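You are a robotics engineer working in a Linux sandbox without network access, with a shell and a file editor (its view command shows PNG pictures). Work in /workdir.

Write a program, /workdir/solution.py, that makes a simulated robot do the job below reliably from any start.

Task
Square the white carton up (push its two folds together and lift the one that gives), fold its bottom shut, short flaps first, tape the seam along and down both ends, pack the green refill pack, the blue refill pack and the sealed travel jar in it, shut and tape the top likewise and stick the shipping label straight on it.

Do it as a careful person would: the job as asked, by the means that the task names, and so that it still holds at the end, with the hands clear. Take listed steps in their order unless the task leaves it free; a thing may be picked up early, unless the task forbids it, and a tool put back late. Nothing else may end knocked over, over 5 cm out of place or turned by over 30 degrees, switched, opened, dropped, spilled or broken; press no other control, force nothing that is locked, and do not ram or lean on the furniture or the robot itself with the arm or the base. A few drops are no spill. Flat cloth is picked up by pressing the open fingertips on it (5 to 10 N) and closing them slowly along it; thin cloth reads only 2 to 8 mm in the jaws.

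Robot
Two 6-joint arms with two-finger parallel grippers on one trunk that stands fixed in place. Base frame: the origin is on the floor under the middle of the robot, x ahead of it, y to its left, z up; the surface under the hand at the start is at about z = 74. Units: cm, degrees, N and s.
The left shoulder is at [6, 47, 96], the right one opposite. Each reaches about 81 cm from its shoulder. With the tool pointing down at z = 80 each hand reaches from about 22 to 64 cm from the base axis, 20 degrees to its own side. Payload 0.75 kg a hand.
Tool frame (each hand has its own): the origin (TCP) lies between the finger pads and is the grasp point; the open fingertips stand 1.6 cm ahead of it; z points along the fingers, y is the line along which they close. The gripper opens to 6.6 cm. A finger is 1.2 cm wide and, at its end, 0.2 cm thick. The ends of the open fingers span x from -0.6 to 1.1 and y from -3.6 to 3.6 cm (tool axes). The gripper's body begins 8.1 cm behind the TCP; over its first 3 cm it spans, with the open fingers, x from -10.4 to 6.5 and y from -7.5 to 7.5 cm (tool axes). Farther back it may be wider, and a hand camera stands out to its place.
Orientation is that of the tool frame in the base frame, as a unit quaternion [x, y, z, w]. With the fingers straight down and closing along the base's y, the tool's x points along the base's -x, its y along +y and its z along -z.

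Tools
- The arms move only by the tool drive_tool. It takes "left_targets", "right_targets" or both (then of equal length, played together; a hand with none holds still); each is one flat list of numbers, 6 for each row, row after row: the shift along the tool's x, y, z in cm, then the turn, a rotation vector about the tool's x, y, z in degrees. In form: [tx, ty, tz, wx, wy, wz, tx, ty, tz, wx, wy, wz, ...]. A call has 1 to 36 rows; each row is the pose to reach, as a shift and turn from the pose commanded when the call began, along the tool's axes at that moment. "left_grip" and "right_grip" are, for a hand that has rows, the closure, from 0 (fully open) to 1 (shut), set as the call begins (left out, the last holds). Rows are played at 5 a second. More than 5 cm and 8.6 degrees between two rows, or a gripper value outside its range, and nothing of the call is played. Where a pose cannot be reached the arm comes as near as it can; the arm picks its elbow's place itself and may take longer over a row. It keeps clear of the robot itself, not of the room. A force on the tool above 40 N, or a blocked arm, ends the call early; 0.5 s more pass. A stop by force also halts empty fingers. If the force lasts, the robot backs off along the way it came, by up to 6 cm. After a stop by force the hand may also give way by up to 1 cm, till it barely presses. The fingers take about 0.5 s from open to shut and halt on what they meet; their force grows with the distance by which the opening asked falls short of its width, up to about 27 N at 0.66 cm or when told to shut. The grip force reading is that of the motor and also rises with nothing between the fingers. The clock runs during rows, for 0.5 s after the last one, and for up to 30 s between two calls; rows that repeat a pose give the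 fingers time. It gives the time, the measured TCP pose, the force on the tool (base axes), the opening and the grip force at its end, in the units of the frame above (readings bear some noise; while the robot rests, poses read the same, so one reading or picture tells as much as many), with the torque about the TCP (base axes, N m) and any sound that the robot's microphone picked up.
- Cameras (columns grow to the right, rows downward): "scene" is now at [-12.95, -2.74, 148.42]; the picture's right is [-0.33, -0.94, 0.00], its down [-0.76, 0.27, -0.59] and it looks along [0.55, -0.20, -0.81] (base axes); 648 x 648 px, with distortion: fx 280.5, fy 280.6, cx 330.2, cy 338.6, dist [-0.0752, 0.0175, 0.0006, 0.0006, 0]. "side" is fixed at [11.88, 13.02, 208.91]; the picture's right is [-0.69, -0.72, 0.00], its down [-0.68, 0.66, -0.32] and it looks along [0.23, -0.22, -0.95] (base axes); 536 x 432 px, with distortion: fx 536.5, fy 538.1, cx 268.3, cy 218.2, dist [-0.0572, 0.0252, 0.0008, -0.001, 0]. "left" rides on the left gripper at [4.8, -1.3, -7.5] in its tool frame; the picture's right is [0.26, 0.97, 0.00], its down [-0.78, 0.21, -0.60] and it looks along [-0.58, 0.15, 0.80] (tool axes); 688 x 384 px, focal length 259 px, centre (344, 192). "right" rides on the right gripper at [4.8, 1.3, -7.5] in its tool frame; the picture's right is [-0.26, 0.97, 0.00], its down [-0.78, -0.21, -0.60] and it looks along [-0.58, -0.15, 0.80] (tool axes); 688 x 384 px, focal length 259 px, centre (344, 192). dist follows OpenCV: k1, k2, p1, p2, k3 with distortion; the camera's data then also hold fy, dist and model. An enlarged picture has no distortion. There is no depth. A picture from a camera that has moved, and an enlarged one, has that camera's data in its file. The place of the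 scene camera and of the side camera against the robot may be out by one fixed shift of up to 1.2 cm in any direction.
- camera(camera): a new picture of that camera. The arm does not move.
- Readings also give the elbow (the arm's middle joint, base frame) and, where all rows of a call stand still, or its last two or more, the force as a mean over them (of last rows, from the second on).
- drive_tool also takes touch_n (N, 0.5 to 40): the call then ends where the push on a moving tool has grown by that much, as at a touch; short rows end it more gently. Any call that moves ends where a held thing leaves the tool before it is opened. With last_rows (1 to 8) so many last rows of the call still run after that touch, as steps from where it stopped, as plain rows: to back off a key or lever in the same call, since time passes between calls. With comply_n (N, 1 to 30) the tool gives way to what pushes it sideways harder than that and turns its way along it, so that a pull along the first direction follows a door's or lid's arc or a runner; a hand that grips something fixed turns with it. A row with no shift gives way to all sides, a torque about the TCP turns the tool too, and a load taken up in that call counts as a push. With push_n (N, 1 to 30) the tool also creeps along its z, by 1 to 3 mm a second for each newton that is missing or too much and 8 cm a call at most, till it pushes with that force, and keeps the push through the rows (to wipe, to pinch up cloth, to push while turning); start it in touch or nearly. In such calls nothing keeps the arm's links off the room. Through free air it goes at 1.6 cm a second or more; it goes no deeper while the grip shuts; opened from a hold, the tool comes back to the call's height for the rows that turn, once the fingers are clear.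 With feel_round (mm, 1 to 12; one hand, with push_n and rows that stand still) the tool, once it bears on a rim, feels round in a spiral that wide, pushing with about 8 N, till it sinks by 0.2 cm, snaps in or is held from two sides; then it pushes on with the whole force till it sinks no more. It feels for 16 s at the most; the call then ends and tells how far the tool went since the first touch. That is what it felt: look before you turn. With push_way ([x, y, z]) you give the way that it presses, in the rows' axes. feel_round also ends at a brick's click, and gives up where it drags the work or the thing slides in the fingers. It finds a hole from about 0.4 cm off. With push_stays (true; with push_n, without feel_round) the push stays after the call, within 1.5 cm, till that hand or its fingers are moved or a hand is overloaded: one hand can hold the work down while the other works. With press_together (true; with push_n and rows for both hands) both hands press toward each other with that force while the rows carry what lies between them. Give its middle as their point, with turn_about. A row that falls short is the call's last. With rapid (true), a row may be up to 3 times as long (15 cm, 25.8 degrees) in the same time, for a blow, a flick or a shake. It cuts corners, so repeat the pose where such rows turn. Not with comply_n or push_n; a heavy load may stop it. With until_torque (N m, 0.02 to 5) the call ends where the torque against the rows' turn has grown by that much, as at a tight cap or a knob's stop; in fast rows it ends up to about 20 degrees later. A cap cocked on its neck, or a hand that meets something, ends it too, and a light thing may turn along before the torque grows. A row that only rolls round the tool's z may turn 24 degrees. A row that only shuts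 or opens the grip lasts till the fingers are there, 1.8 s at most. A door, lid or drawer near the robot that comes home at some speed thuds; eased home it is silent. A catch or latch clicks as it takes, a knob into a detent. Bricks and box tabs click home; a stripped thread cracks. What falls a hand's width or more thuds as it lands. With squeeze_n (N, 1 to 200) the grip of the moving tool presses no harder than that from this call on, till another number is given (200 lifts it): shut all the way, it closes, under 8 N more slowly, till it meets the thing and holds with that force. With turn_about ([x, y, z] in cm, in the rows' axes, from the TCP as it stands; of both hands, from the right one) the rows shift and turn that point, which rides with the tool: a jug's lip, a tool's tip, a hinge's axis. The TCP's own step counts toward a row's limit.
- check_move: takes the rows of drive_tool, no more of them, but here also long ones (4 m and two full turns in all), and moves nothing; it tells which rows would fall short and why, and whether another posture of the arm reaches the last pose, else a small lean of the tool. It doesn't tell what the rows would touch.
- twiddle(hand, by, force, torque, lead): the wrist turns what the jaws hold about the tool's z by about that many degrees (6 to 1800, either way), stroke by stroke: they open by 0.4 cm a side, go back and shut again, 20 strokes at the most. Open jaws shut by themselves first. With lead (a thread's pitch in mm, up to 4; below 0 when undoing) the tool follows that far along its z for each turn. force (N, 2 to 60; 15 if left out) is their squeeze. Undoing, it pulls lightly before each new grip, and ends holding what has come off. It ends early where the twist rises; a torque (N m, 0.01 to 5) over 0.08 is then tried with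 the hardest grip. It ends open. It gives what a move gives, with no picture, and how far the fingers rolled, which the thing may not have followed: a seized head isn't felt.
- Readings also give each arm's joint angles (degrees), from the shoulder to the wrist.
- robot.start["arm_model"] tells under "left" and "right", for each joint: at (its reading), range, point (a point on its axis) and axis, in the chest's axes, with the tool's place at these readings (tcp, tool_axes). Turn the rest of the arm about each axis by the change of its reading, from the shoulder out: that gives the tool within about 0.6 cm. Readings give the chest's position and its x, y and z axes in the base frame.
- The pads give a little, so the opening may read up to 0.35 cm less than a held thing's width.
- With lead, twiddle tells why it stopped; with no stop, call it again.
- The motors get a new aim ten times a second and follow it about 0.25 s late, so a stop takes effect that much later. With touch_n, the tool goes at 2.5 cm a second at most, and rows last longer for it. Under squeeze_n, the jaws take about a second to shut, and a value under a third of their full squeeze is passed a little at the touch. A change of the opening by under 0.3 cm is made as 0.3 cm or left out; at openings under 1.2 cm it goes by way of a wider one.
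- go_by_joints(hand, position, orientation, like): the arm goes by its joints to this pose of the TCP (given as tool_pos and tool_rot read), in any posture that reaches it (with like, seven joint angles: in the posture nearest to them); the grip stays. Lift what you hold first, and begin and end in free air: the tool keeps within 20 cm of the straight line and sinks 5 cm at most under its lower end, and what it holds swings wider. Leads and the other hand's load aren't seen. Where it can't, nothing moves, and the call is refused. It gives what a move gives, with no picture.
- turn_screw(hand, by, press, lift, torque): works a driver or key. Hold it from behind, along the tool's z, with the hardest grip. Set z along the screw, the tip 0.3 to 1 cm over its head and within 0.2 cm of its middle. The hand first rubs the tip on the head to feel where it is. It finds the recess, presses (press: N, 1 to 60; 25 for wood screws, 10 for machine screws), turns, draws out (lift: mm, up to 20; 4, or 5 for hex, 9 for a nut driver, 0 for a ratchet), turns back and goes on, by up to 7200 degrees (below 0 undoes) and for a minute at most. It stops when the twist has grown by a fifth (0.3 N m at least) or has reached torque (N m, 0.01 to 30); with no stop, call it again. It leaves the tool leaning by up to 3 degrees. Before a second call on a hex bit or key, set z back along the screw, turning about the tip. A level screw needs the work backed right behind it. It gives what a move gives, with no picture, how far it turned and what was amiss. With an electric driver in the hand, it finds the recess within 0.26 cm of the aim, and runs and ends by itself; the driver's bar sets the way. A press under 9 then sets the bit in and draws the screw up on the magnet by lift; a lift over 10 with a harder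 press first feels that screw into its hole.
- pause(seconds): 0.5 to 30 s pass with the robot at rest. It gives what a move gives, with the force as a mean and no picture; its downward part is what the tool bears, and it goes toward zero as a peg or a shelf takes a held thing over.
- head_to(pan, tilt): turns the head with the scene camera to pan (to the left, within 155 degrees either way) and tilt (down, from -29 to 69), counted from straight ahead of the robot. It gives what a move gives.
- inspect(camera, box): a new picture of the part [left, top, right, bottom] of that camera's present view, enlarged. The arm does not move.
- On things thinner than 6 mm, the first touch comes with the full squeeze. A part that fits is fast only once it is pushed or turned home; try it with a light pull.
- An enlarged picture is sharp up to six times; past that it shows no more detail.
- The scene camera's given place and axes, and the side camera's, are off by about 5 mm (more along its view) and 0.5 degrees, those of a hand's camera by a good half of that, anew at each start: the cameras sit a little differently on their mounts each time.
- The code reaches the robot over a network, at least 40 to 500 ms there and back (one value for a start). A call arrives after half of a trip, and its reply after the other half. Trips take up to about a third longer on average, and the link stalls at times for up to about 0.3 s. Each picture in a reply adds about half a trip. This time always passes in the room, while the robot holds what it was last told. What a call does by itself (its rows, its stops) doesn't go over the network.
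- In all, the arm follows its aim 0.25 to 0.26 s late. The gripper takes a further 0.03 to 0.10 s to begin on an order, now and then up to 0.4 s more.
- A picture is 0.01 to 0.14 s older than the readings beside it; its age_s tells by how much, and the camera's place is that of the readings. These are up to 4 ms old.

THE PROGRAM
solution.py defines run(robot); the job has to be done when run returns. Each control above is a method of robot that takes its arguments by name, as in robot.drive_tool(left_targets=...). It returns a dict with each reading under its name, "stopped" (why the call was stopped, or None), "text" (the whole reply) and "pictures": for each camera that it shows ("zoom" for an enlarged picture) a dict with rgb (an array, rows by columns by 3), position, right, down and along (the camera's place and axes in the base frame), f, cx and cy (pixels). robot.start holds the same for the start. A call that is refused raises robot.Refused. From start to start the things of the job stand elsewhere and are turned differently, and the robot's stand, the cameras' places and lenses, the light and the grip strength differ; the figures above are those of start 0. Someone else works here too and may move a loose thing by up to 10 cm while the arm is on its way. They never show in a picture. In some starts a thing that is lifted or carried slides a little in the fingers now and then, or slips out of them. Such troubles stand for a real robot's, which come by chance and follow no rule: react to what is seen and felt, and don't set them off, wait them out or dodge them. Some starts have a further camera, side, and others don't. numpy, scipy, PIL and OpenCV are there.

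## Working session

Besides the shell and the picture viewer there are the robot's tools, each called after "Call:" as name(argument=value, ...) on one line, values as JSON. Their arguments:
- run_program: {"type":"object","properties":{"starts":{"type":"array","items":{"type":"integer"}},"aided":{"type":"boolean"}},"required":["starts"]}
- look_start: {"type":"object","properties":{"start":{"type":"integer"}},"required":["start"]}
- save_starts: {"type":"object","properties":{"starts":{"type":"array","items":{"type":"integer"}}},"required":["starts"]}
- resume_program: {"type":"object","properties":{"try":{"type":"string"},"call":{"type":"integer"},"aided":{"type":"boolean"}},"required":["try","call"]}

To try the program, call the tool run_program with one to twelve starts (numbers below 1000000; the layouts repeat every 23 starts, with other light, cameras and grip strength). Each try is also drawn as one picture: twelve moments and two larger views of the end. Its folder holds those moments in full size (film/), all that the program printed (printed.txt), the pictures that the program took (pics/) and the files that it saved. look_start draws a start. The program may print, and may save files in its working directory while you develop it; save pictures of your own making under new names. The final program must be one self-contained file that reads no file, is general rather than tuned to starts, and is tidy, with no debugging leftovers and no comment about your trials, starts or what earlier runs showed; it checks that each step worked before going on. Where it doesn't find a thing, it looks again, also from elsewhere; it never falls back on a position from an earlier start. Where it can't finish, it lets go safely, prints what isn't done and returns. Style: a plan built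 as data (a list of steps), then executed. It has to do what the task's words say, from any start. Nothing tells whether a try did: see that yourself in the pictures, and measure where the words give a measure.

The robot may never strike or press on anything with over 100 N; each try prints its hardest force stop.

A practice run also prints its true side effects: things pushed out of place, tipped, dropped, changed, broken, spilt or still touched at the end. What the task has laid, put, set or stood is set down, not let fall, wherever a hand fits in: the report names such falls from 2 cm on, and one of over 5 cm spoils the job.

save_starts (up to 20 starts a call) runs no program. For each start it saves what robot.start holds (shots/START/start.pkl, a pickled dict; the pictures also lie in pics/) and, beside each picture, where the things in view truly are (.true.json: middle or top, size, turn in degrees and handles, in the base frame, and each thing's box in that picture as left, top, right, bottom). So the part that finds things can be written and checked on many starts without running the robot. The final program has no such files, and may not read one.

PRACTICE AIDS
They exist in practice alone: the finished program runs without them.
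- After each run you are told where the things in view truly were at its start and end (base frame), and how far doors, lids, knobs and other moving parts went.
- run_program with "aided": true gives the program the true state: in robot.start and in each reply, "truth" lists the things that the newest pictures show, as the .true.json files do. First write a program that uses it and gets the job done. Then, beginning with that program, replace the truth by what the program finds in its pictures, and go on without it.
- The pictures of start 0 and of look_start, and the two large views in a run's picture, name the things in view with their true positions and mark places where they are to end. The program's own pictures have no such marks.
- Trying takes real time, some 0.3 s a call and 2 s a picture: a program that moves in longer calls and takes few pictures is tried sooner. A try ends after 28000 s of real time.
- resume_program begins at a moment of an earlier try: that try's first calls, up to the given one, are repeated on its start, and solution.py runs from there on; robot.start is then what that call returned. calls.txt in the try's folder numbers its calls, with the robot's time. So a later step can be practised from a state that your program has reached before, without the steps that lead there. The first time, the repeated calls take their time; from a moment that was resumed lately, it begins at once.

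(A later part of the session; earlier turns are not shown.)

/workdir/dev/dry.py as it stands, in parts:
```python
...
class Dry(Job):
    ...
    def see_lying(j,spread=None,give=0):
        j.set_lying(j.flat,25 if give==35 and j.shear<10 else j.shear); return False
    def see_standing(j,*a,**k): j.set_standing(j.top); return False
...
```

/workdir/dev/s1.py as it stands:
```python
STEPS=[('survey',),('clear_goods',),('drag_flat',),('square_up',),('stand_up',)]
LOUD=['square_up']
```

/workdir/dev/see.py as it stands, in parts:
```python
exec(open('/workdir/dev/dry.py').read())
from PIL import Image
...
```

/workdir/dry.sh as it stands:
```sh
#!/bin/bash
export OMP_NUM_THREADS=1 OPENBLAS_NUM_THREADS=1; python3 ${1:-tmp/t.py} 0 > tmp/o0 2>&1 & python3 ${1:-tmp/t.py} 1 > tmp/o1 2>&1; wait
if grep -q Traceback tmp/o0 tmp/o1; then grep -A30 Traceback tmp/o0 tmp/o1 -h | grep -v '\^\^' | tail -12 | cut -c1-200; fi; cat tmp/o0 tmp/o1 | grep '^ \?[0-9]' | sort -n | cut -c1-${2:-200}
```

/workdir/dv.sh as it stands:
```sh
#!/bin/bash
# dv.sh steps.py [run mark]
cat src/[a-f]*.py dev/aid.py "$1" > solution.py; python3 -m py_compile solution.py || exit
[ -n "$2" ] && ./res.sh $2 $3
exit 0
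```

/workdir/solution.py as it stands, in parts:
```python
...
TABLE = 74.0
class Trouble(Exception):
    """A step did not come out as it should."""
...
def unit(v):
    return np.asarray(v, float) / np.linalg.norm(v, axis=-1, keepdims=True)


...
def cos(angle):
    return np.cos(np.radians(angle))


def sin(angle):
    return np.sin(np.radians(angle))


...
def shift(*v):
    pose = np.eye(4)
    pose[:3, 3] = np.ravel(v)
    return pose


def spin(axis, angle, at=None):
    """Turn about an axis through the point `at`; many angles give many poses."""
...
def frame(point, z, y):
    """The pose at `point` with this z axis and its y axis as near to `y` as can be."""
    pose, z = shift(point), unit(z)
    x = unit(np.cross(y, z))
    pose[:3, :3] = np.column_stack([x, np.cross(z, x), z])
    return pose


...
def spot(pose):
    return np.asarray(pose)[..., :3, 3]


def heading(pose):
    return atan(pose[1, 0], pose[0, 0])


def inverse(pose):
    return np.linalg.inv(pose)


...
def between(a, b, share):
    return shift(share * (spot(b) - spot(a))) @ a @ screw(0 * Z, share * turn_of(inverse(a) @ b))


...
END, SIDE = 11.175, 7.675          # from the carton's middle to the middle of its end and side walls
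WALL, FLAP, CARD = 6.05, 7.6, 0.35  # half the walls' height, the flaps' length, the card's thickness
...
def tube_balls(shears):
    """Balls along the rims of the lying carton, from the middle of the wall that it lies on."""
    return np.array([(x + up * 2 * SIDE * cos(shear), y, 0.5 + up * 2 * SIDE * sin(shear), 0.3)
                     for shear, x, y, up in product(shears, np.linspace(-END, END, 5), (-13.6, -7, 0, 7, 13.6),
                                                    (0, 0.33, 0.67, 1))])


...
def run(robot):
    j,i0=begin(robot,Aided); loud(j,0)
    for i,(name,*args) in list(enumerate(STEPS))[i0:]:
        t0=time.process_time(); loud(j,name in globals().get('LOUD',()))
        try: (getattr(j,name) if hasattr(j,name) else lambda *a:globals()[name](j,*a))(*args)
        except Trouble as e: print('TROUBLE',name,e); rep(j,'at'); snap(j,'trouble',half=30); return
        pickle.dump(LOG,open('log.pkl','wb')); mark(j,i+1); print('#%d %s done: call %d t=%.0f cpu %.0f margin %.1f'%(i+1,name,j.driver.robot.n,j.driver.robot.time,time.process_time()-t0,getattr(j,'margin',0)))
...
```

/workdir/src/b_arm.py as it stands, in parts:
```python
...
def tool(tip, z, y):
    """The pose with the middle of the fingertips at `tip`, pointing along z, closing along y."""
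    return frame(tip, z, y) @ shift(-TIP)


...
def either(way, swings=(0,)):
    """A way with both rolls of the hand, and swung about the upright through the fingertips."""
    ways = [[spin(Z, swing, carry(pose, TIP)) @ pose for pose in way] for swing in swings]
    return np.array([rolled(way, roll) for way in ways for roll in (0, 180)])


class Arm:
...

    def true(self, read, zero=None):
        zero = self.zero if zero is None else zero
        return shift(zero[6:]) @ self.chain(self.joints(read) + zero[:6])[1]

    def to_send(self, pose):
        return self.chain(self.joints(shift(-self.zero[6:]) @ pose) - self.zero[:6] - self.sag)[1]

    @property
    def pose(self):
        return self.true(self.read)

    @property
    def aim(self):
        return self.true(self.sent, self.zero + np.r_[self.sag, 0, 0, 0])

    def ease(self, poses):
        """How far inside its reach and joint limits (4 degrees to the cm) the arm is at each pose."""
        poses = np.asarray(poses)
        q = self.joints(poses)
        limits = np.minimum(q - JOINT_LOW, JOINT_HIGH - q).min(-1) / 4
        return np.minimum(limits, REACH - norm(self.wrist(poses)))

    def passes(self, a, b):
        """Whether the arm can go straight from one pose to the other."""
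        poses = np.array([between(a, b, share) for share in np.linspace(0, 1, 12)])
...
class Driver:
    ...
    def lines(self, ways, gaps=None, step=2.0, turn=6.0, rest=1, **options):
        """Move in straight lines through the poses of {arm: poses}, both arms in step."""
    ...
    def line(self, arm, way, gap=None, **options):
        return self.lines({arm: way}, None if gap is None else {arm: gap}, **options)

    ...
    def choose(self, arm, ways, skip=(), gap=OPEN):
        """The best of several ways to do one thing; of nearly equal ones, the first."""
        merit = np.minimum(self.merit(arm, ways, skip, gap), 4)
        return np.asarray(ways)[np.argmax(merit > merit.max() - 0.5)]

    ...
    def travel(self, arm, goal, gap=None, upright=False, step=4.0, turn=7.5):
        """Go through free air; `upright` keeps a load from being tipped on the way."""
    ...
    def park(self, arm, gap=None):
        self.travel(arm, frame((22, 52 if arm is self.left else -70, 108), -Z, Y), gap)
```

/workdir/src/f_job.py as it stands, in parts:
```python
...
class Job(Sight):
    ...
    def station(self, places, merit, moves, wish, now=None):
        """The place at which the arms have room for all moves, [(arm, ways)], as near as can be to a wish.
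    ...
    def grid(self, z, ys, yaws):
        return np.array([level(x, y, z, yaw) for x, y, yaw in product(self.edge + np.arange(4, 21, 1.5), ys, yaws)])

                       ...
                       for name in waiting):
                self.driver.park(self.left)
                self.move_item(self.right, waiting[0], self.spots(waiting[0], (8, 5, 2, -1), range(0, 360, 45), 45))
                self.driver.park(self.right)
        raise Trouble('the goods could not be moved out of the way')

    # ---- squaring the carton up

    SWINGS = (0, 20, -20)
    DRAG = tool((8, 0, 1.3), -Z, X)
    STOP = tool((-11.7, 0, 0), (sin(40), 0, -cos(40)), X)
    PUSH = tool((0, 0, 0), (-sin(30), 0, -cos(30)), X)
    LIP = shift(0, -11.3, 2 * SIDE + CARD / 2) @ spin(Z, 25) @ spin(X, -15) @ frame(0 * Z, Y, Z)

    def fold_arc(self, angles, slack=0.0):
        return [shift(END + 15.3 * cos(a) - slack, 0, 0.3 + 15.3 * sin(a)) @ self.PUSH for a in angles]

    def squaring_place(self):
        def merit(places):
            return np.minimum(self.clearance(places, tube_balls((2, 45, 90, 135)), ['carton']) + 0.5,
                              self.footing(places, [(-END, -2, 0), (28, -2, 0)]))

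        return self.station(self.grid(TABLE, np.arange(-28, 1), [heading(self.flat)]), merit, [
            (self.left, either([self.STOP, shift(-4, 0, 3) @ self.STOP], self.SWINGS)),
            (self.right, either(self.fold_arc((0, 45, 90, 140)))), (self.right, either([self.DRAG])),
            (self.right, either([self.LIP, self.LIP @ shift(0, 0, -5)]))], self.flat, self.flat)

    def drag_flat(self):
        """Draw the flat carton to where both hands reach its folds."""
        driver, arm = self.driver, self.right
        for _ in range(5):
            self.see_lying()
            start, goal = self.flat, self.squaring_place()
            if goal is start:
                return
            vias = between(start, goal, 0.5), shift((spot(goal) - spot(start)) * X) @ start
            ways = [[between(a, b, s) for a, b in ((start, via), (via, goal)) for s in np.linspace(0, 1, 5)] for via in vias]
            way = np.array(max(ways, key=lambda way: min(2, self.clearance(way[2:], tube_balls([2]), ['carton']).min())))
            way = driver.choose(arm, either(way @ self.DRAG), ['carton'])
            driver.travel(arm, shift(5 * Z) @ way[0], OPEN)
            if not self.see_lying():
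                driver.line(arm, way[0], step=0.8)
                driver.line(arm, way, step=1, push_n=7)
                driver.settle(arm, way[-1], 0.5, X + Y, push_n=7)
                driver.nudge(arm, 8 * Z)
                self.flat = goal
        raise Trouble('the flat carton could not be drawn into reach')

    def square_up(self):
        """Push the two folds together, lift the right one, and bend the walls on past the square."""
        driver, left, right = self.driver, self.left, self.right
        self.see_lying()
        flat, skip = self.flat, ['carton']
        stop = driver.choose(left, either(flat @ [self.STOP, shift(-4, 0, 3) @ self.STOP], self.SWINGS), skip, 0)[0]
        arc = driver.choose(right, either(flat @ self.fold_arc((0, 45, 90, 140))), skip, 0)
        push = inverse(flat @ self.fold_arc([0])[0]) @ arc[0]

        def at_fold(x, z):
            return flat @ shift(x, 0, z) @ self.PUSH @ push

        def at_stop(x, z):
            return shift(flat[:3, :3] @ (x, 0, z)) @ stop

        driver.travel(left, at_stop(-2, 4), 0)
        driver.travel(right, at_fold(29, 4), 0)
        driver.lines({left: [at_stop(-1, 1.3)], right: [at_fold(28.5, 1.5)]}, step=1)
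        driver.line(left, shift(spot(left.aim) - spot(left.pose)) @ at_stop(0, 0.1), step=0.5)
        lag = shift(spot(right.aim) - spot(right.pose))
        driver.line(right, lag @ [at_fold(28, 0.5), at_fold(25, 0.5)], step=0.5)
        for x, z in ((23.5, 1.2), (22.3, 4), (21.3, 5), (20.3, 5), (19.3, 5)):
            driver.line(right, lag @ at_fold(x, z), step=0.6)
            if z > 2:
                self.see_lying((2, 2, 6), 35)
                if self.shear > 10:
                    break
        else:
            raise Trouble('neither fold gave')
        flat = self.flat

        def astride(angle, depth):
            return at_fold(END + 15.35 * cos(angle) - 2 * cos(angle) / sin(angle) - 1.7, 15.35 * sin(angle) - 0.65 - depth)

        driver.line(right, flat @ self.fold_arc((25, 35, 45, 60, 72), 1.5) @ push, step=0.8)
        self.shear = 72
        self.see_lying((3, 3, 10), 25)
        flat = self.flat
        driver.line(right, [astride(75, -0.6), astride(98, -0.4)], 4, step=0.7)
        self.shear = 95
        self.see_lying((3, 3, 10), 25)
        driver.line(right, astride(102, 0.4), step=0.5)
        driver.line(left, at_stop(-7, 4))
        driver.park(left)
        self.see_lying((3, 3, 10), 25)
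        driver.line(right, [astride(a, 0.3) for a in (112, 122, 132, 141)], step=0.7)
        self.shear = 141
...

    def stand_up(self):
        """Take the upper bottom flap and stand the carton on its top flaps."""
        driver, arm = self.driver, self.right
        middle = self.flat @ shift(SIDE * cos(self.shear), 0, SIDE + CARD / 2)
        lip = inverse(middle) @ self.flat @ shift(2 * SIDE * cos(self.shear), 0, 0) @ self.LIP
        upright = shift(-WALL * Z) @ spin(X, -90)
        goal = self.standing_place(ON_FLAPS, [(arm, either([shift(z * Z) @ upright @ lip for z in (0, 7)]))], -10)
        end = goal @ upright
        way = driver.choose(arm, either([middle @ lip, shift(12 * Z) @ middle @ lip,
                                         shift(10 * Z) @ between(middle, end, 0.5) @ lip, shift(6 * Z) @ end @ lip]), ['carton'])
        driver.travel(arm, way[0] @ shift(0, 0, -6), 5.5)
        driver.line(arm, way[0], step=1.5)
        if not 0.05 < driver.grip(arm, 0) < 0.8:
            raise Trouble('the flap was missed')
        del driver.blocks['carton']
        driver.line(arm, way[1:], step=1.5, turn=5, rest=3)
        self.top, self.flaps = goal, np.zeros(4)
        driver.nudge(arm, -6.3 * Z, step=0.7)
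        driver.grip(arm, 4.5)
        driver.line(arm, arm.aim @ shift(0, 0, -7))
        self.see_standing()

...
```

View /workdir/tmp/m.png

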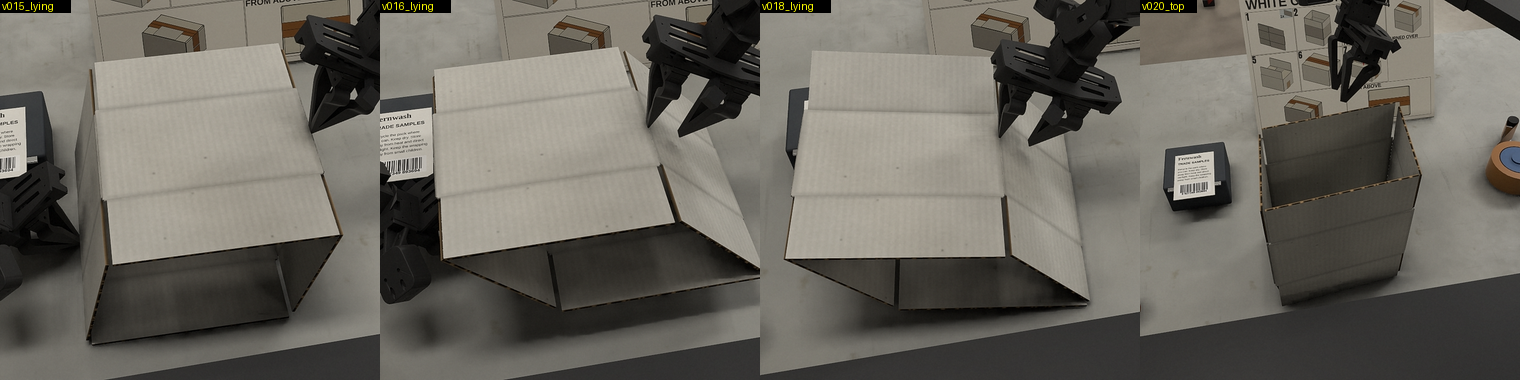

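```bash
cd /workdir; python3 - <<'E'
s=open('src/f_job.py').read()
a=s.index("    SWINGS = "); b=s.index("    def squaring_place")
s=s[:a]+'''    DRAG = tool((8, 0, 1.3), -Z, X)
    STOP = either([tool((x, 0, z), (sin(50), 0, -cos(50)), X) for x, z in ((-11.7, 0.1), (-17, 3))], (0, 20, -20))
    LIP = shift(0, -11.3, 2 * SIDE + CARD / 2) @ spin(Z, 25) @ spin(X, -15) @ frame(0 * Z, Y, Z)

    @staticmethod
    def at_fold(x, z, tilt=10):
        return tool((x, 0, z), (-sin(tilt), 0, -cos(tilt)), X)

    def behind_fold(self, shear):
        """The shut fingertips pushing the right fold, with the walls at this angle."""
        return self.at_fold(END - 1.2 + 2 * SIDE * cos(shear), 2 * SIDE * sin(shear), 10 + 0.25 * shear)

    def astride_fold(self, shear, above=0.0):
        """One fingertip on the upper wall, the other on the right one."""
        x = END - 1.7 + 2 * SIDE * cos(min(shear, 132)) - 2 * cos(shear) / sin(shear)
        return self.at_fold(x, 2 * SIDE * sin(shear) - 0.65 + above, 30)

'''+s[b:]
a=s.index("        return self.station(self.grid(TABLE"); b=s.index("    def drag_flat")
s=s[:a]+'''        folding = either([self.at_fold(28.5, 0.5), self.behind_fold(45), self.astride_fold(90), self.astride_fold(144)])
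        return self.station(self.grid(TABLE, np.arange(-30, -3), [heading(self.flat)]), merit, [
            (self.left, self.STOP), (self.right, folding), (self.right, either([self.DRAG])),
            (self.right, either([self.LIP, self.LIP @ shift(0, 0, -5)]))], self.flat, self.flat)

'''+s[b:]
s=s.replace("tube_balls((2, 45, 90, 135)), ['carton']) + 0.5,","tube_balls((2, 45, 90, 120, 138)), ['carton']),")
a=s.index("    def square_up"); b=s.index("    def stand_up")
s=s[:a]+'''    def square_up(self):
        """Push the two folds together, lift the right one, and bend the walls on past the square."""
        driver, left, right = self.driver, self.left, self.right
        self.see_lying()
        flat = self.flat
        stop, back = driver.choose(left, flat @ self.STOP, ['carton'], 0)
        keys = flat @ [self.at_fold(28.5, 0.5), self.behind_fold(45), self.astride_fold(144)]
        roll = inverse(keys[0]) @ driver.choose(right, either(keys), ['carton'], 0)[0]
        driver.travel(left, back, 0)
        driver.travel(right, flat @ self.at_fold(29, 4) @ roll, 0)
        driver.lines({left: [between(stop, back, 0.3)], right: [flat @ self.at_fold(28.5, 1.5) @ roll]}, step=1)
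        driver.line(left, left.lag @ stop, step=0.5)
        flat = right.lag @ flat
        driver.line(right, flat @ [self.at_fold(x, z) for x, z in ((28, 0.5), (25, 0.5), (23.5, 1.2), (22.3, 4))] @ roll, step=0.5)
        driver.line(right, flat @ [self.at_fold(21.5, 6)] @ roll, step=0.6)
        driver.line(right, flat @ [self.behind_fold(a) for a in (35, 45, 60, 70)] @ roll, step=0.8)
        self.shear = 70
        self.see_lying((4, 4, 10), 70)
        if self.shear < 50:
            raise Trouble('the fold did not give')
        flat = self.flat
        driver.line(right, flat @ [self.astride_fold(70, 1.2), self.astride_fold(78, 0.6)] @ roll, 4, step=0.7)
        driver.line(right, right.aim, rest=6, **right.pushing(-Z, 4), push_stays=True)
        driver.line(left, back)
        driver.park(left)
        self.see_lying((3, 3, 10), 25)
        driver.line(right, flat @ [self.astride_fold(a, 0.6) for a in (90, 100, 110)] @ roll, step=0.7, **right.pushing(-Z, 4))
        self.shear = 110
        self.see_lying((3, 3, 10), 25)
        driver.line(right, flat @ [self.astride_fold(a, 0.8) for a in (122, 132, 144)] @ roll, step=0.7)
        self.shear = 141
        self.see_lying((5, 5, 10), 25)
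        driver.line(right, flat @ [self.astride_fold(a, up) for a, up in ((125, 2), (110, 2), (90, 3), (80, 7))] @ roll, step=1)
        self.shear = 88
        self.see_lying((6, 6, 25), 35)
        if abs(self.shear - 90) > 14:
            raise Trouble('the carton does not stay square')

'''+s[b:]
open('src/f_job.py','w').write(s)
s=open('src/b_arm.py').read()
s=s.replace('''    def ease(self''','''    @property
    def lag(self):
        """The shift that makes up for how far the hand trails its command."""
        return shift(spot(self.aim) - spot(self.pose))

    def pushing(self, way, force):
        """The options of a move that keeps pushing this way."""
        return dict(push_n=force, push_way=(unit(way) @ self.aim[:3, :3]).tolist())

    def ease(self''',1)
open('src/b_arm.py','w').write(s)
s=open('dev/dry.py').read()
s=s.replace("25 if give==35 and j.shear<10 else j.shear","j.shear")
open('dev/dry.py','w').write(s)
E
./dry.sh | cut -c1-100 | sed 's/stand (.*y-[0-9]*)//; s/drag_//; s/ t[0-9]* cpu.*//' | paste - - -; ./dv.sh dev/s1.py 084 2; sed -i "s/^    j,i0=begin(robot,Aided); loud(j,0)/    j,i0=begin(robot,Aided); loud(j,0); j.see_table()/" solution.py
```

```text
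 0 e25  (39.9 -16.0 y-80) m0.2  m2.5	 1 e25  (36.7 -15.0 y-90) m0.2  m2.5	 2 e24  (32.1 -18.0 y-90) m0.2 !!square_up: the right arm cannot reach far enough
 3 e23  (35.8 -19.7 y-62) m-0.5  m2.5	 4 e23  (41.8 -15.2 y-83) m0.2  m2.5	 5 e22  (34.3 -11.2 y-75) m0.2  m2.5
 6 e25  (33.1 -18.0 y-92) m0.2  m2.4	 7 e24  (35.7 -16.0 y-96) m0.2  m2.5	 8 e24  (41.3 -15.0 y-83) m0.2  m2.5
 9 e22  (30.5 -25.0 y-88) m0.2  m2.5	10 e22  (39.9 -16.0 y-75) m0.2  m2.5	11 e26  (37.3 -14.0 y-58) m0.2  m2.5
12 e24  (40.0 -12.5 y-90) m0.2  m2.5	13 e31  (45.3 -16.0 y-77) m0.2  m2.5	14 e23  (42.0 -9.0 y-77) m0.2  m2.5
15 e23  (38.6 -16.0 y-82) m0.2  m2.5	16 e26  (40.5 -11.3 y-81) m0.2  m2.5	17 e29  (42.2 -15.0 y-89) m0.2  m2.5
18 e23  (32.3 -8.5 y-80) m0.2  m2.5	19 e22  (30.5 -19.0 y-88) m0.2 !!square_up: the right arm cannot reach far enough	20 e21  (40.2 -22.0 y-76) m-1.3 !!stand_up: no free way for the right arm
21 e30  (41.1 -16.0 y-76) m0.2  m2.5	22 e26  (42.1 -14.7 y-85) m0.2  m2.5	
084_start12 call 109
```

Call:
resume_program(try="runs/084_start12", call=109, aided=true)

```text
start 12: the program ran to its end; ended at 291 s after 30 calls; force stops 0; side effects: order box is still touched; order box right is still touched; order box left is still touched; picture: runs/091_start12/film.png
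truly, at the start (base frame, cm): white carton middle [40.0, -12.5, 74.2], turned -90.0 degrees; refill pack middle [26.2, 9.2, 76.0], turned 78.0 degrees; white carton inside top [34.5, -12.5, 81.8], turned -90.0 degrees; refill pack middle [37.0, 10.0, 76.0], turned -93.0 degrees; sealed travel jar middle [27.2, 27.3, 79.1], turned 106.0 degrees; shipping label middle [50.0, 14.0, 81.5], turned -90.0 degrees; white carton left bottom flap middle [30.5, -9.0, 74.8], turned to 0.0 degrees (shut 90.0, open 0.0); white carton left wall middle [40.0, -9.0, 74.8], turned to 2.0 degrees (shut 90.0, open 0.0); white carton front bottom flap middle [30.1, -12.5, 74.2], turned to 0.0 degrees (shut 90.0, open 0.0); white carton left top flap middle [49.5, -9.0, 74.8], turned to 0.0 degrees (shut 90.0, open 0.0); white carton front top flap middle [49.9, -12.5, 74.2], turned to 0.0 degrees (shut 90.0, open 0.0); white carton back bottom flap middle [30.1, -27.5, 75.1], turned to 0.0 degrees (shut 90.0, open 0.0); white carton back wall middle [40.0, -27.5, 75.1], turned to 178.0 degrees (shut 90.0, open 0.0); white carton back top flap middle [49.9, -27.5, 75.1], turned to 0.0 degrees (shut 90.0, open 0.0); label feeder middle [52.6, 14.0, 77.7], turned -90.0 degrees
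truly, at the end (base frame, cm): white carton middle [34.9, -6.0, 78.1], turned -92.0 degrees; refill pack middle [60.8, 37.8, 76.0], turned 0.0 degrees; white carton inside top [29.5, -3.1, 85.3], turned -92.0 degrees; refill pack middle [43.3, 37.7, 76.0], turned -179.0 degrees; sealed travel jar middle [27.2, 27.3, 79.1], turned 106.0 degrees; shipping label middle [50.0, 14.0, 81.5], turned -90.0 degrees; white carton left wall middle [35.0, -2.5, 77.5], turned to 2.0 degrees (shut 90.0, open 0.0); white carton right wall middle [34.3, -23.2, 85.0], turned to 2.0 degrees (shut 90.0, open 0.0); white carton back wall middle [34.4, -19.7, 84.3], turned to 178.0 degrees (shut 90.0, open 0.0); white carton left top flap middle [44.5, -2.8, 77.5], turned to 0.0 degrees (shut 90.0, open 0.0); white carton right top flap middle [43.8, -23.5, 84.9], turned to -0.0 degrees (shut 90.0, open 0.0); white carton left bottom flap middle [25.5, -2.2, 77.5], turned to 0.0 degrees (shut 90.0, open 0.0); white carton right bottom flap middle [24.8, -22.9, 85.0], turned to -0.0 degrees (shut 90.0, open 0.0); white carton front top flap middle [44.8, -6.4, 78.1], turned to 0.1 degrees (shut 90.0, open 0.0); white carton back top flap middle [44.3, -20.0, 84.3], turned to 0.0 degrees (shut 90.0, open 0.0); white carton front bottom flap middle [25.0, -5.7, 78.1], turned to 0.1 degrees (shut 90.0, open 0.0)
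truly, parts that move: white carton left bottom flap turns from 90 (shut) to 0 (open) degrees: 0 at the start, 0 to 0 on the way, 0 at the end; white carton left wall turns from 90 (shut) to 0 (open) degrees: 2 at the start, 2 to 2 on the way, 2 at the end; white carton front bottom flap turns from 90 (shut) to 0 (open) degrees: 0 at the start, 0 to 0.1 on the way, 0.1 at the end; white carton left top flap turns from 90 (shut) to 0 (open) degrees: 0 at the start, 0 to 0 on the way, 0 at the end; white carton front top flap turns from 90 (shut) to 0 (open) degrees: 0 at the start, 0 to 0.1 on the way, 0.1 at the end; white carton back bottom flap turns from 90 (shut) to 0 (open) degrees: 0 at the start, 0 to 0 on the way, 0 at the end; white carton back wall turns from 90 (shut) to 0 (open) degrees: 178 at the start, 178 to 178 on the way, 178 at the end; white carton back top flap turns from 90 (shut) to 0 (open) degrees: 0 at the start, 0 to 0 on the way, 0 at the end
   v7 lying (39.6 -12.5 74.0 y-90) sh 2 q 0.71 
   v8 lying (39.6 -12.5 74.0 y-90) sh 2 q 0.67 true (40.0 -12.5 y-90) z 74.7 sh 2
   v9 lying (31.8 -9.9 74.0 y-90) sh 2 q 0.35 true (31.8 -9.8 y-91) z 74.7 sh 2
#3 drag_flat done: call 124 t=254 cpu 4 margin 0.2
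   v10 lying (31.8 -9.9 74.0 y-90) sh 2 q 0.36 true (31.8 -9.8 y-91) z 74.7 sh 2
     [128] l tip [-16.6   0.2   3.5] err [0.4 0.2 0.5] F [-0.   0.2  3.1] w 0.0 
     [129] r tip [28.9 -0.   3. ] err [-0.1 -0.  -1. ] F [-1.8  7.8 -4.3] w 0.0 
     [131] l tip [-13.2  -0.1   1.3] err [ 0.  -0.1  0.3] F [-5.7 -4.   4.6] w 0.0 r tip [28.5  0.3  1.8] err [0.  0.3 0.3] F [0.2 0.7 5.2] w 0.0 
     [132] l tip [-11.7   0.    0.1] err [ 0.1 -0.1  0.2] F [-7.4 -4.   6.8] w 0.0 
     [133] r tip [25.3 -0.2  2.9] err [ 3.   0.1 -0.8] F [23.  -1.6 -7.8] w 0.0 
     [134] r tip [23.8 -0.3  4.9] err [ 2.3  0.1 -0.7] F [17.3 -0.8 -6.3] w 0.0 
   [135 drive_tool] row 18 (right hand): the arm was blocked; the commanded pose is now th []
     [135] r tip [20.4  2.2 13.4] err [-0.  0.  0.] F [ 0.5 -0.4 -0.3] w 0.0 STOP
   v11 lying (34.7 -6.7 74.0 y-92) sh 23 q 0.33 true (34.9 -5.9 y-92) z 81.2 sh 2
TROUBLE square_up the fold did not give
   at l tip [35.9  4.3 74.1] err [3.8 2.4 0.3] F [ 2.1 -0.7  1.3] w 0.0 ease 6.4
   at r tip [ 33.9 -30.3  87.4] err [0. 0. 0.] F [-0.4 -0.5 -0.3] w 0.0 ease 9.2
```

```bash
cd /workdir && ls && wc -l src/*.py dev/aid.py dev/dry.py dev/s1.py && cat dv.sh dry.sh
```

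```text
__pycache__
dev
dry.sh
dv.sh
last.sh
mk.sh
mont.py
pics
res.sh
runs
shots
solution.py
src
start0
tmp
  126 src/a_geo.py
  288 src/b_arm.py
  174 src/c_eye.py
  154 src/d_fit.py
  101 src/d_model.py
  151 src/e_sight.py
  297 src/f_job.py
  118 dev/aid.py
   68 dev/dry.py
    2 dev/s1.py
 1479 total
#!/bin/bash
# dv.sh steps.py [run mark]
cat src/[a-f]*.py dev/aid.py "$1" > solution.py; python3 -m py_compile solution.py || exit
[ -n "$2" ] && ./res.sh $2 $3
exit 0
#!/bin/bash
export OMP_NUM_THREADS=1 OPENBLAS_NUM_THREADS=1; python3 ${1:-tmp/t.py} 0 > tmp/o0 2>&1 & python3 ${1:-tmp/t.py} 1 > tmp/o1 2>&1; wait
if grep -q Traceback tmp/o0 tmp/o1; then grep -A30 Traceback tmp/o0 tmp/o1 -h | grep -v '\^\^' | tail -12 | cut -c1-200; fi; cat tmp/o0 tmp/o1 | grep '^ \?[0-9]' | sort -n | cut -c1-${2:-200}
```

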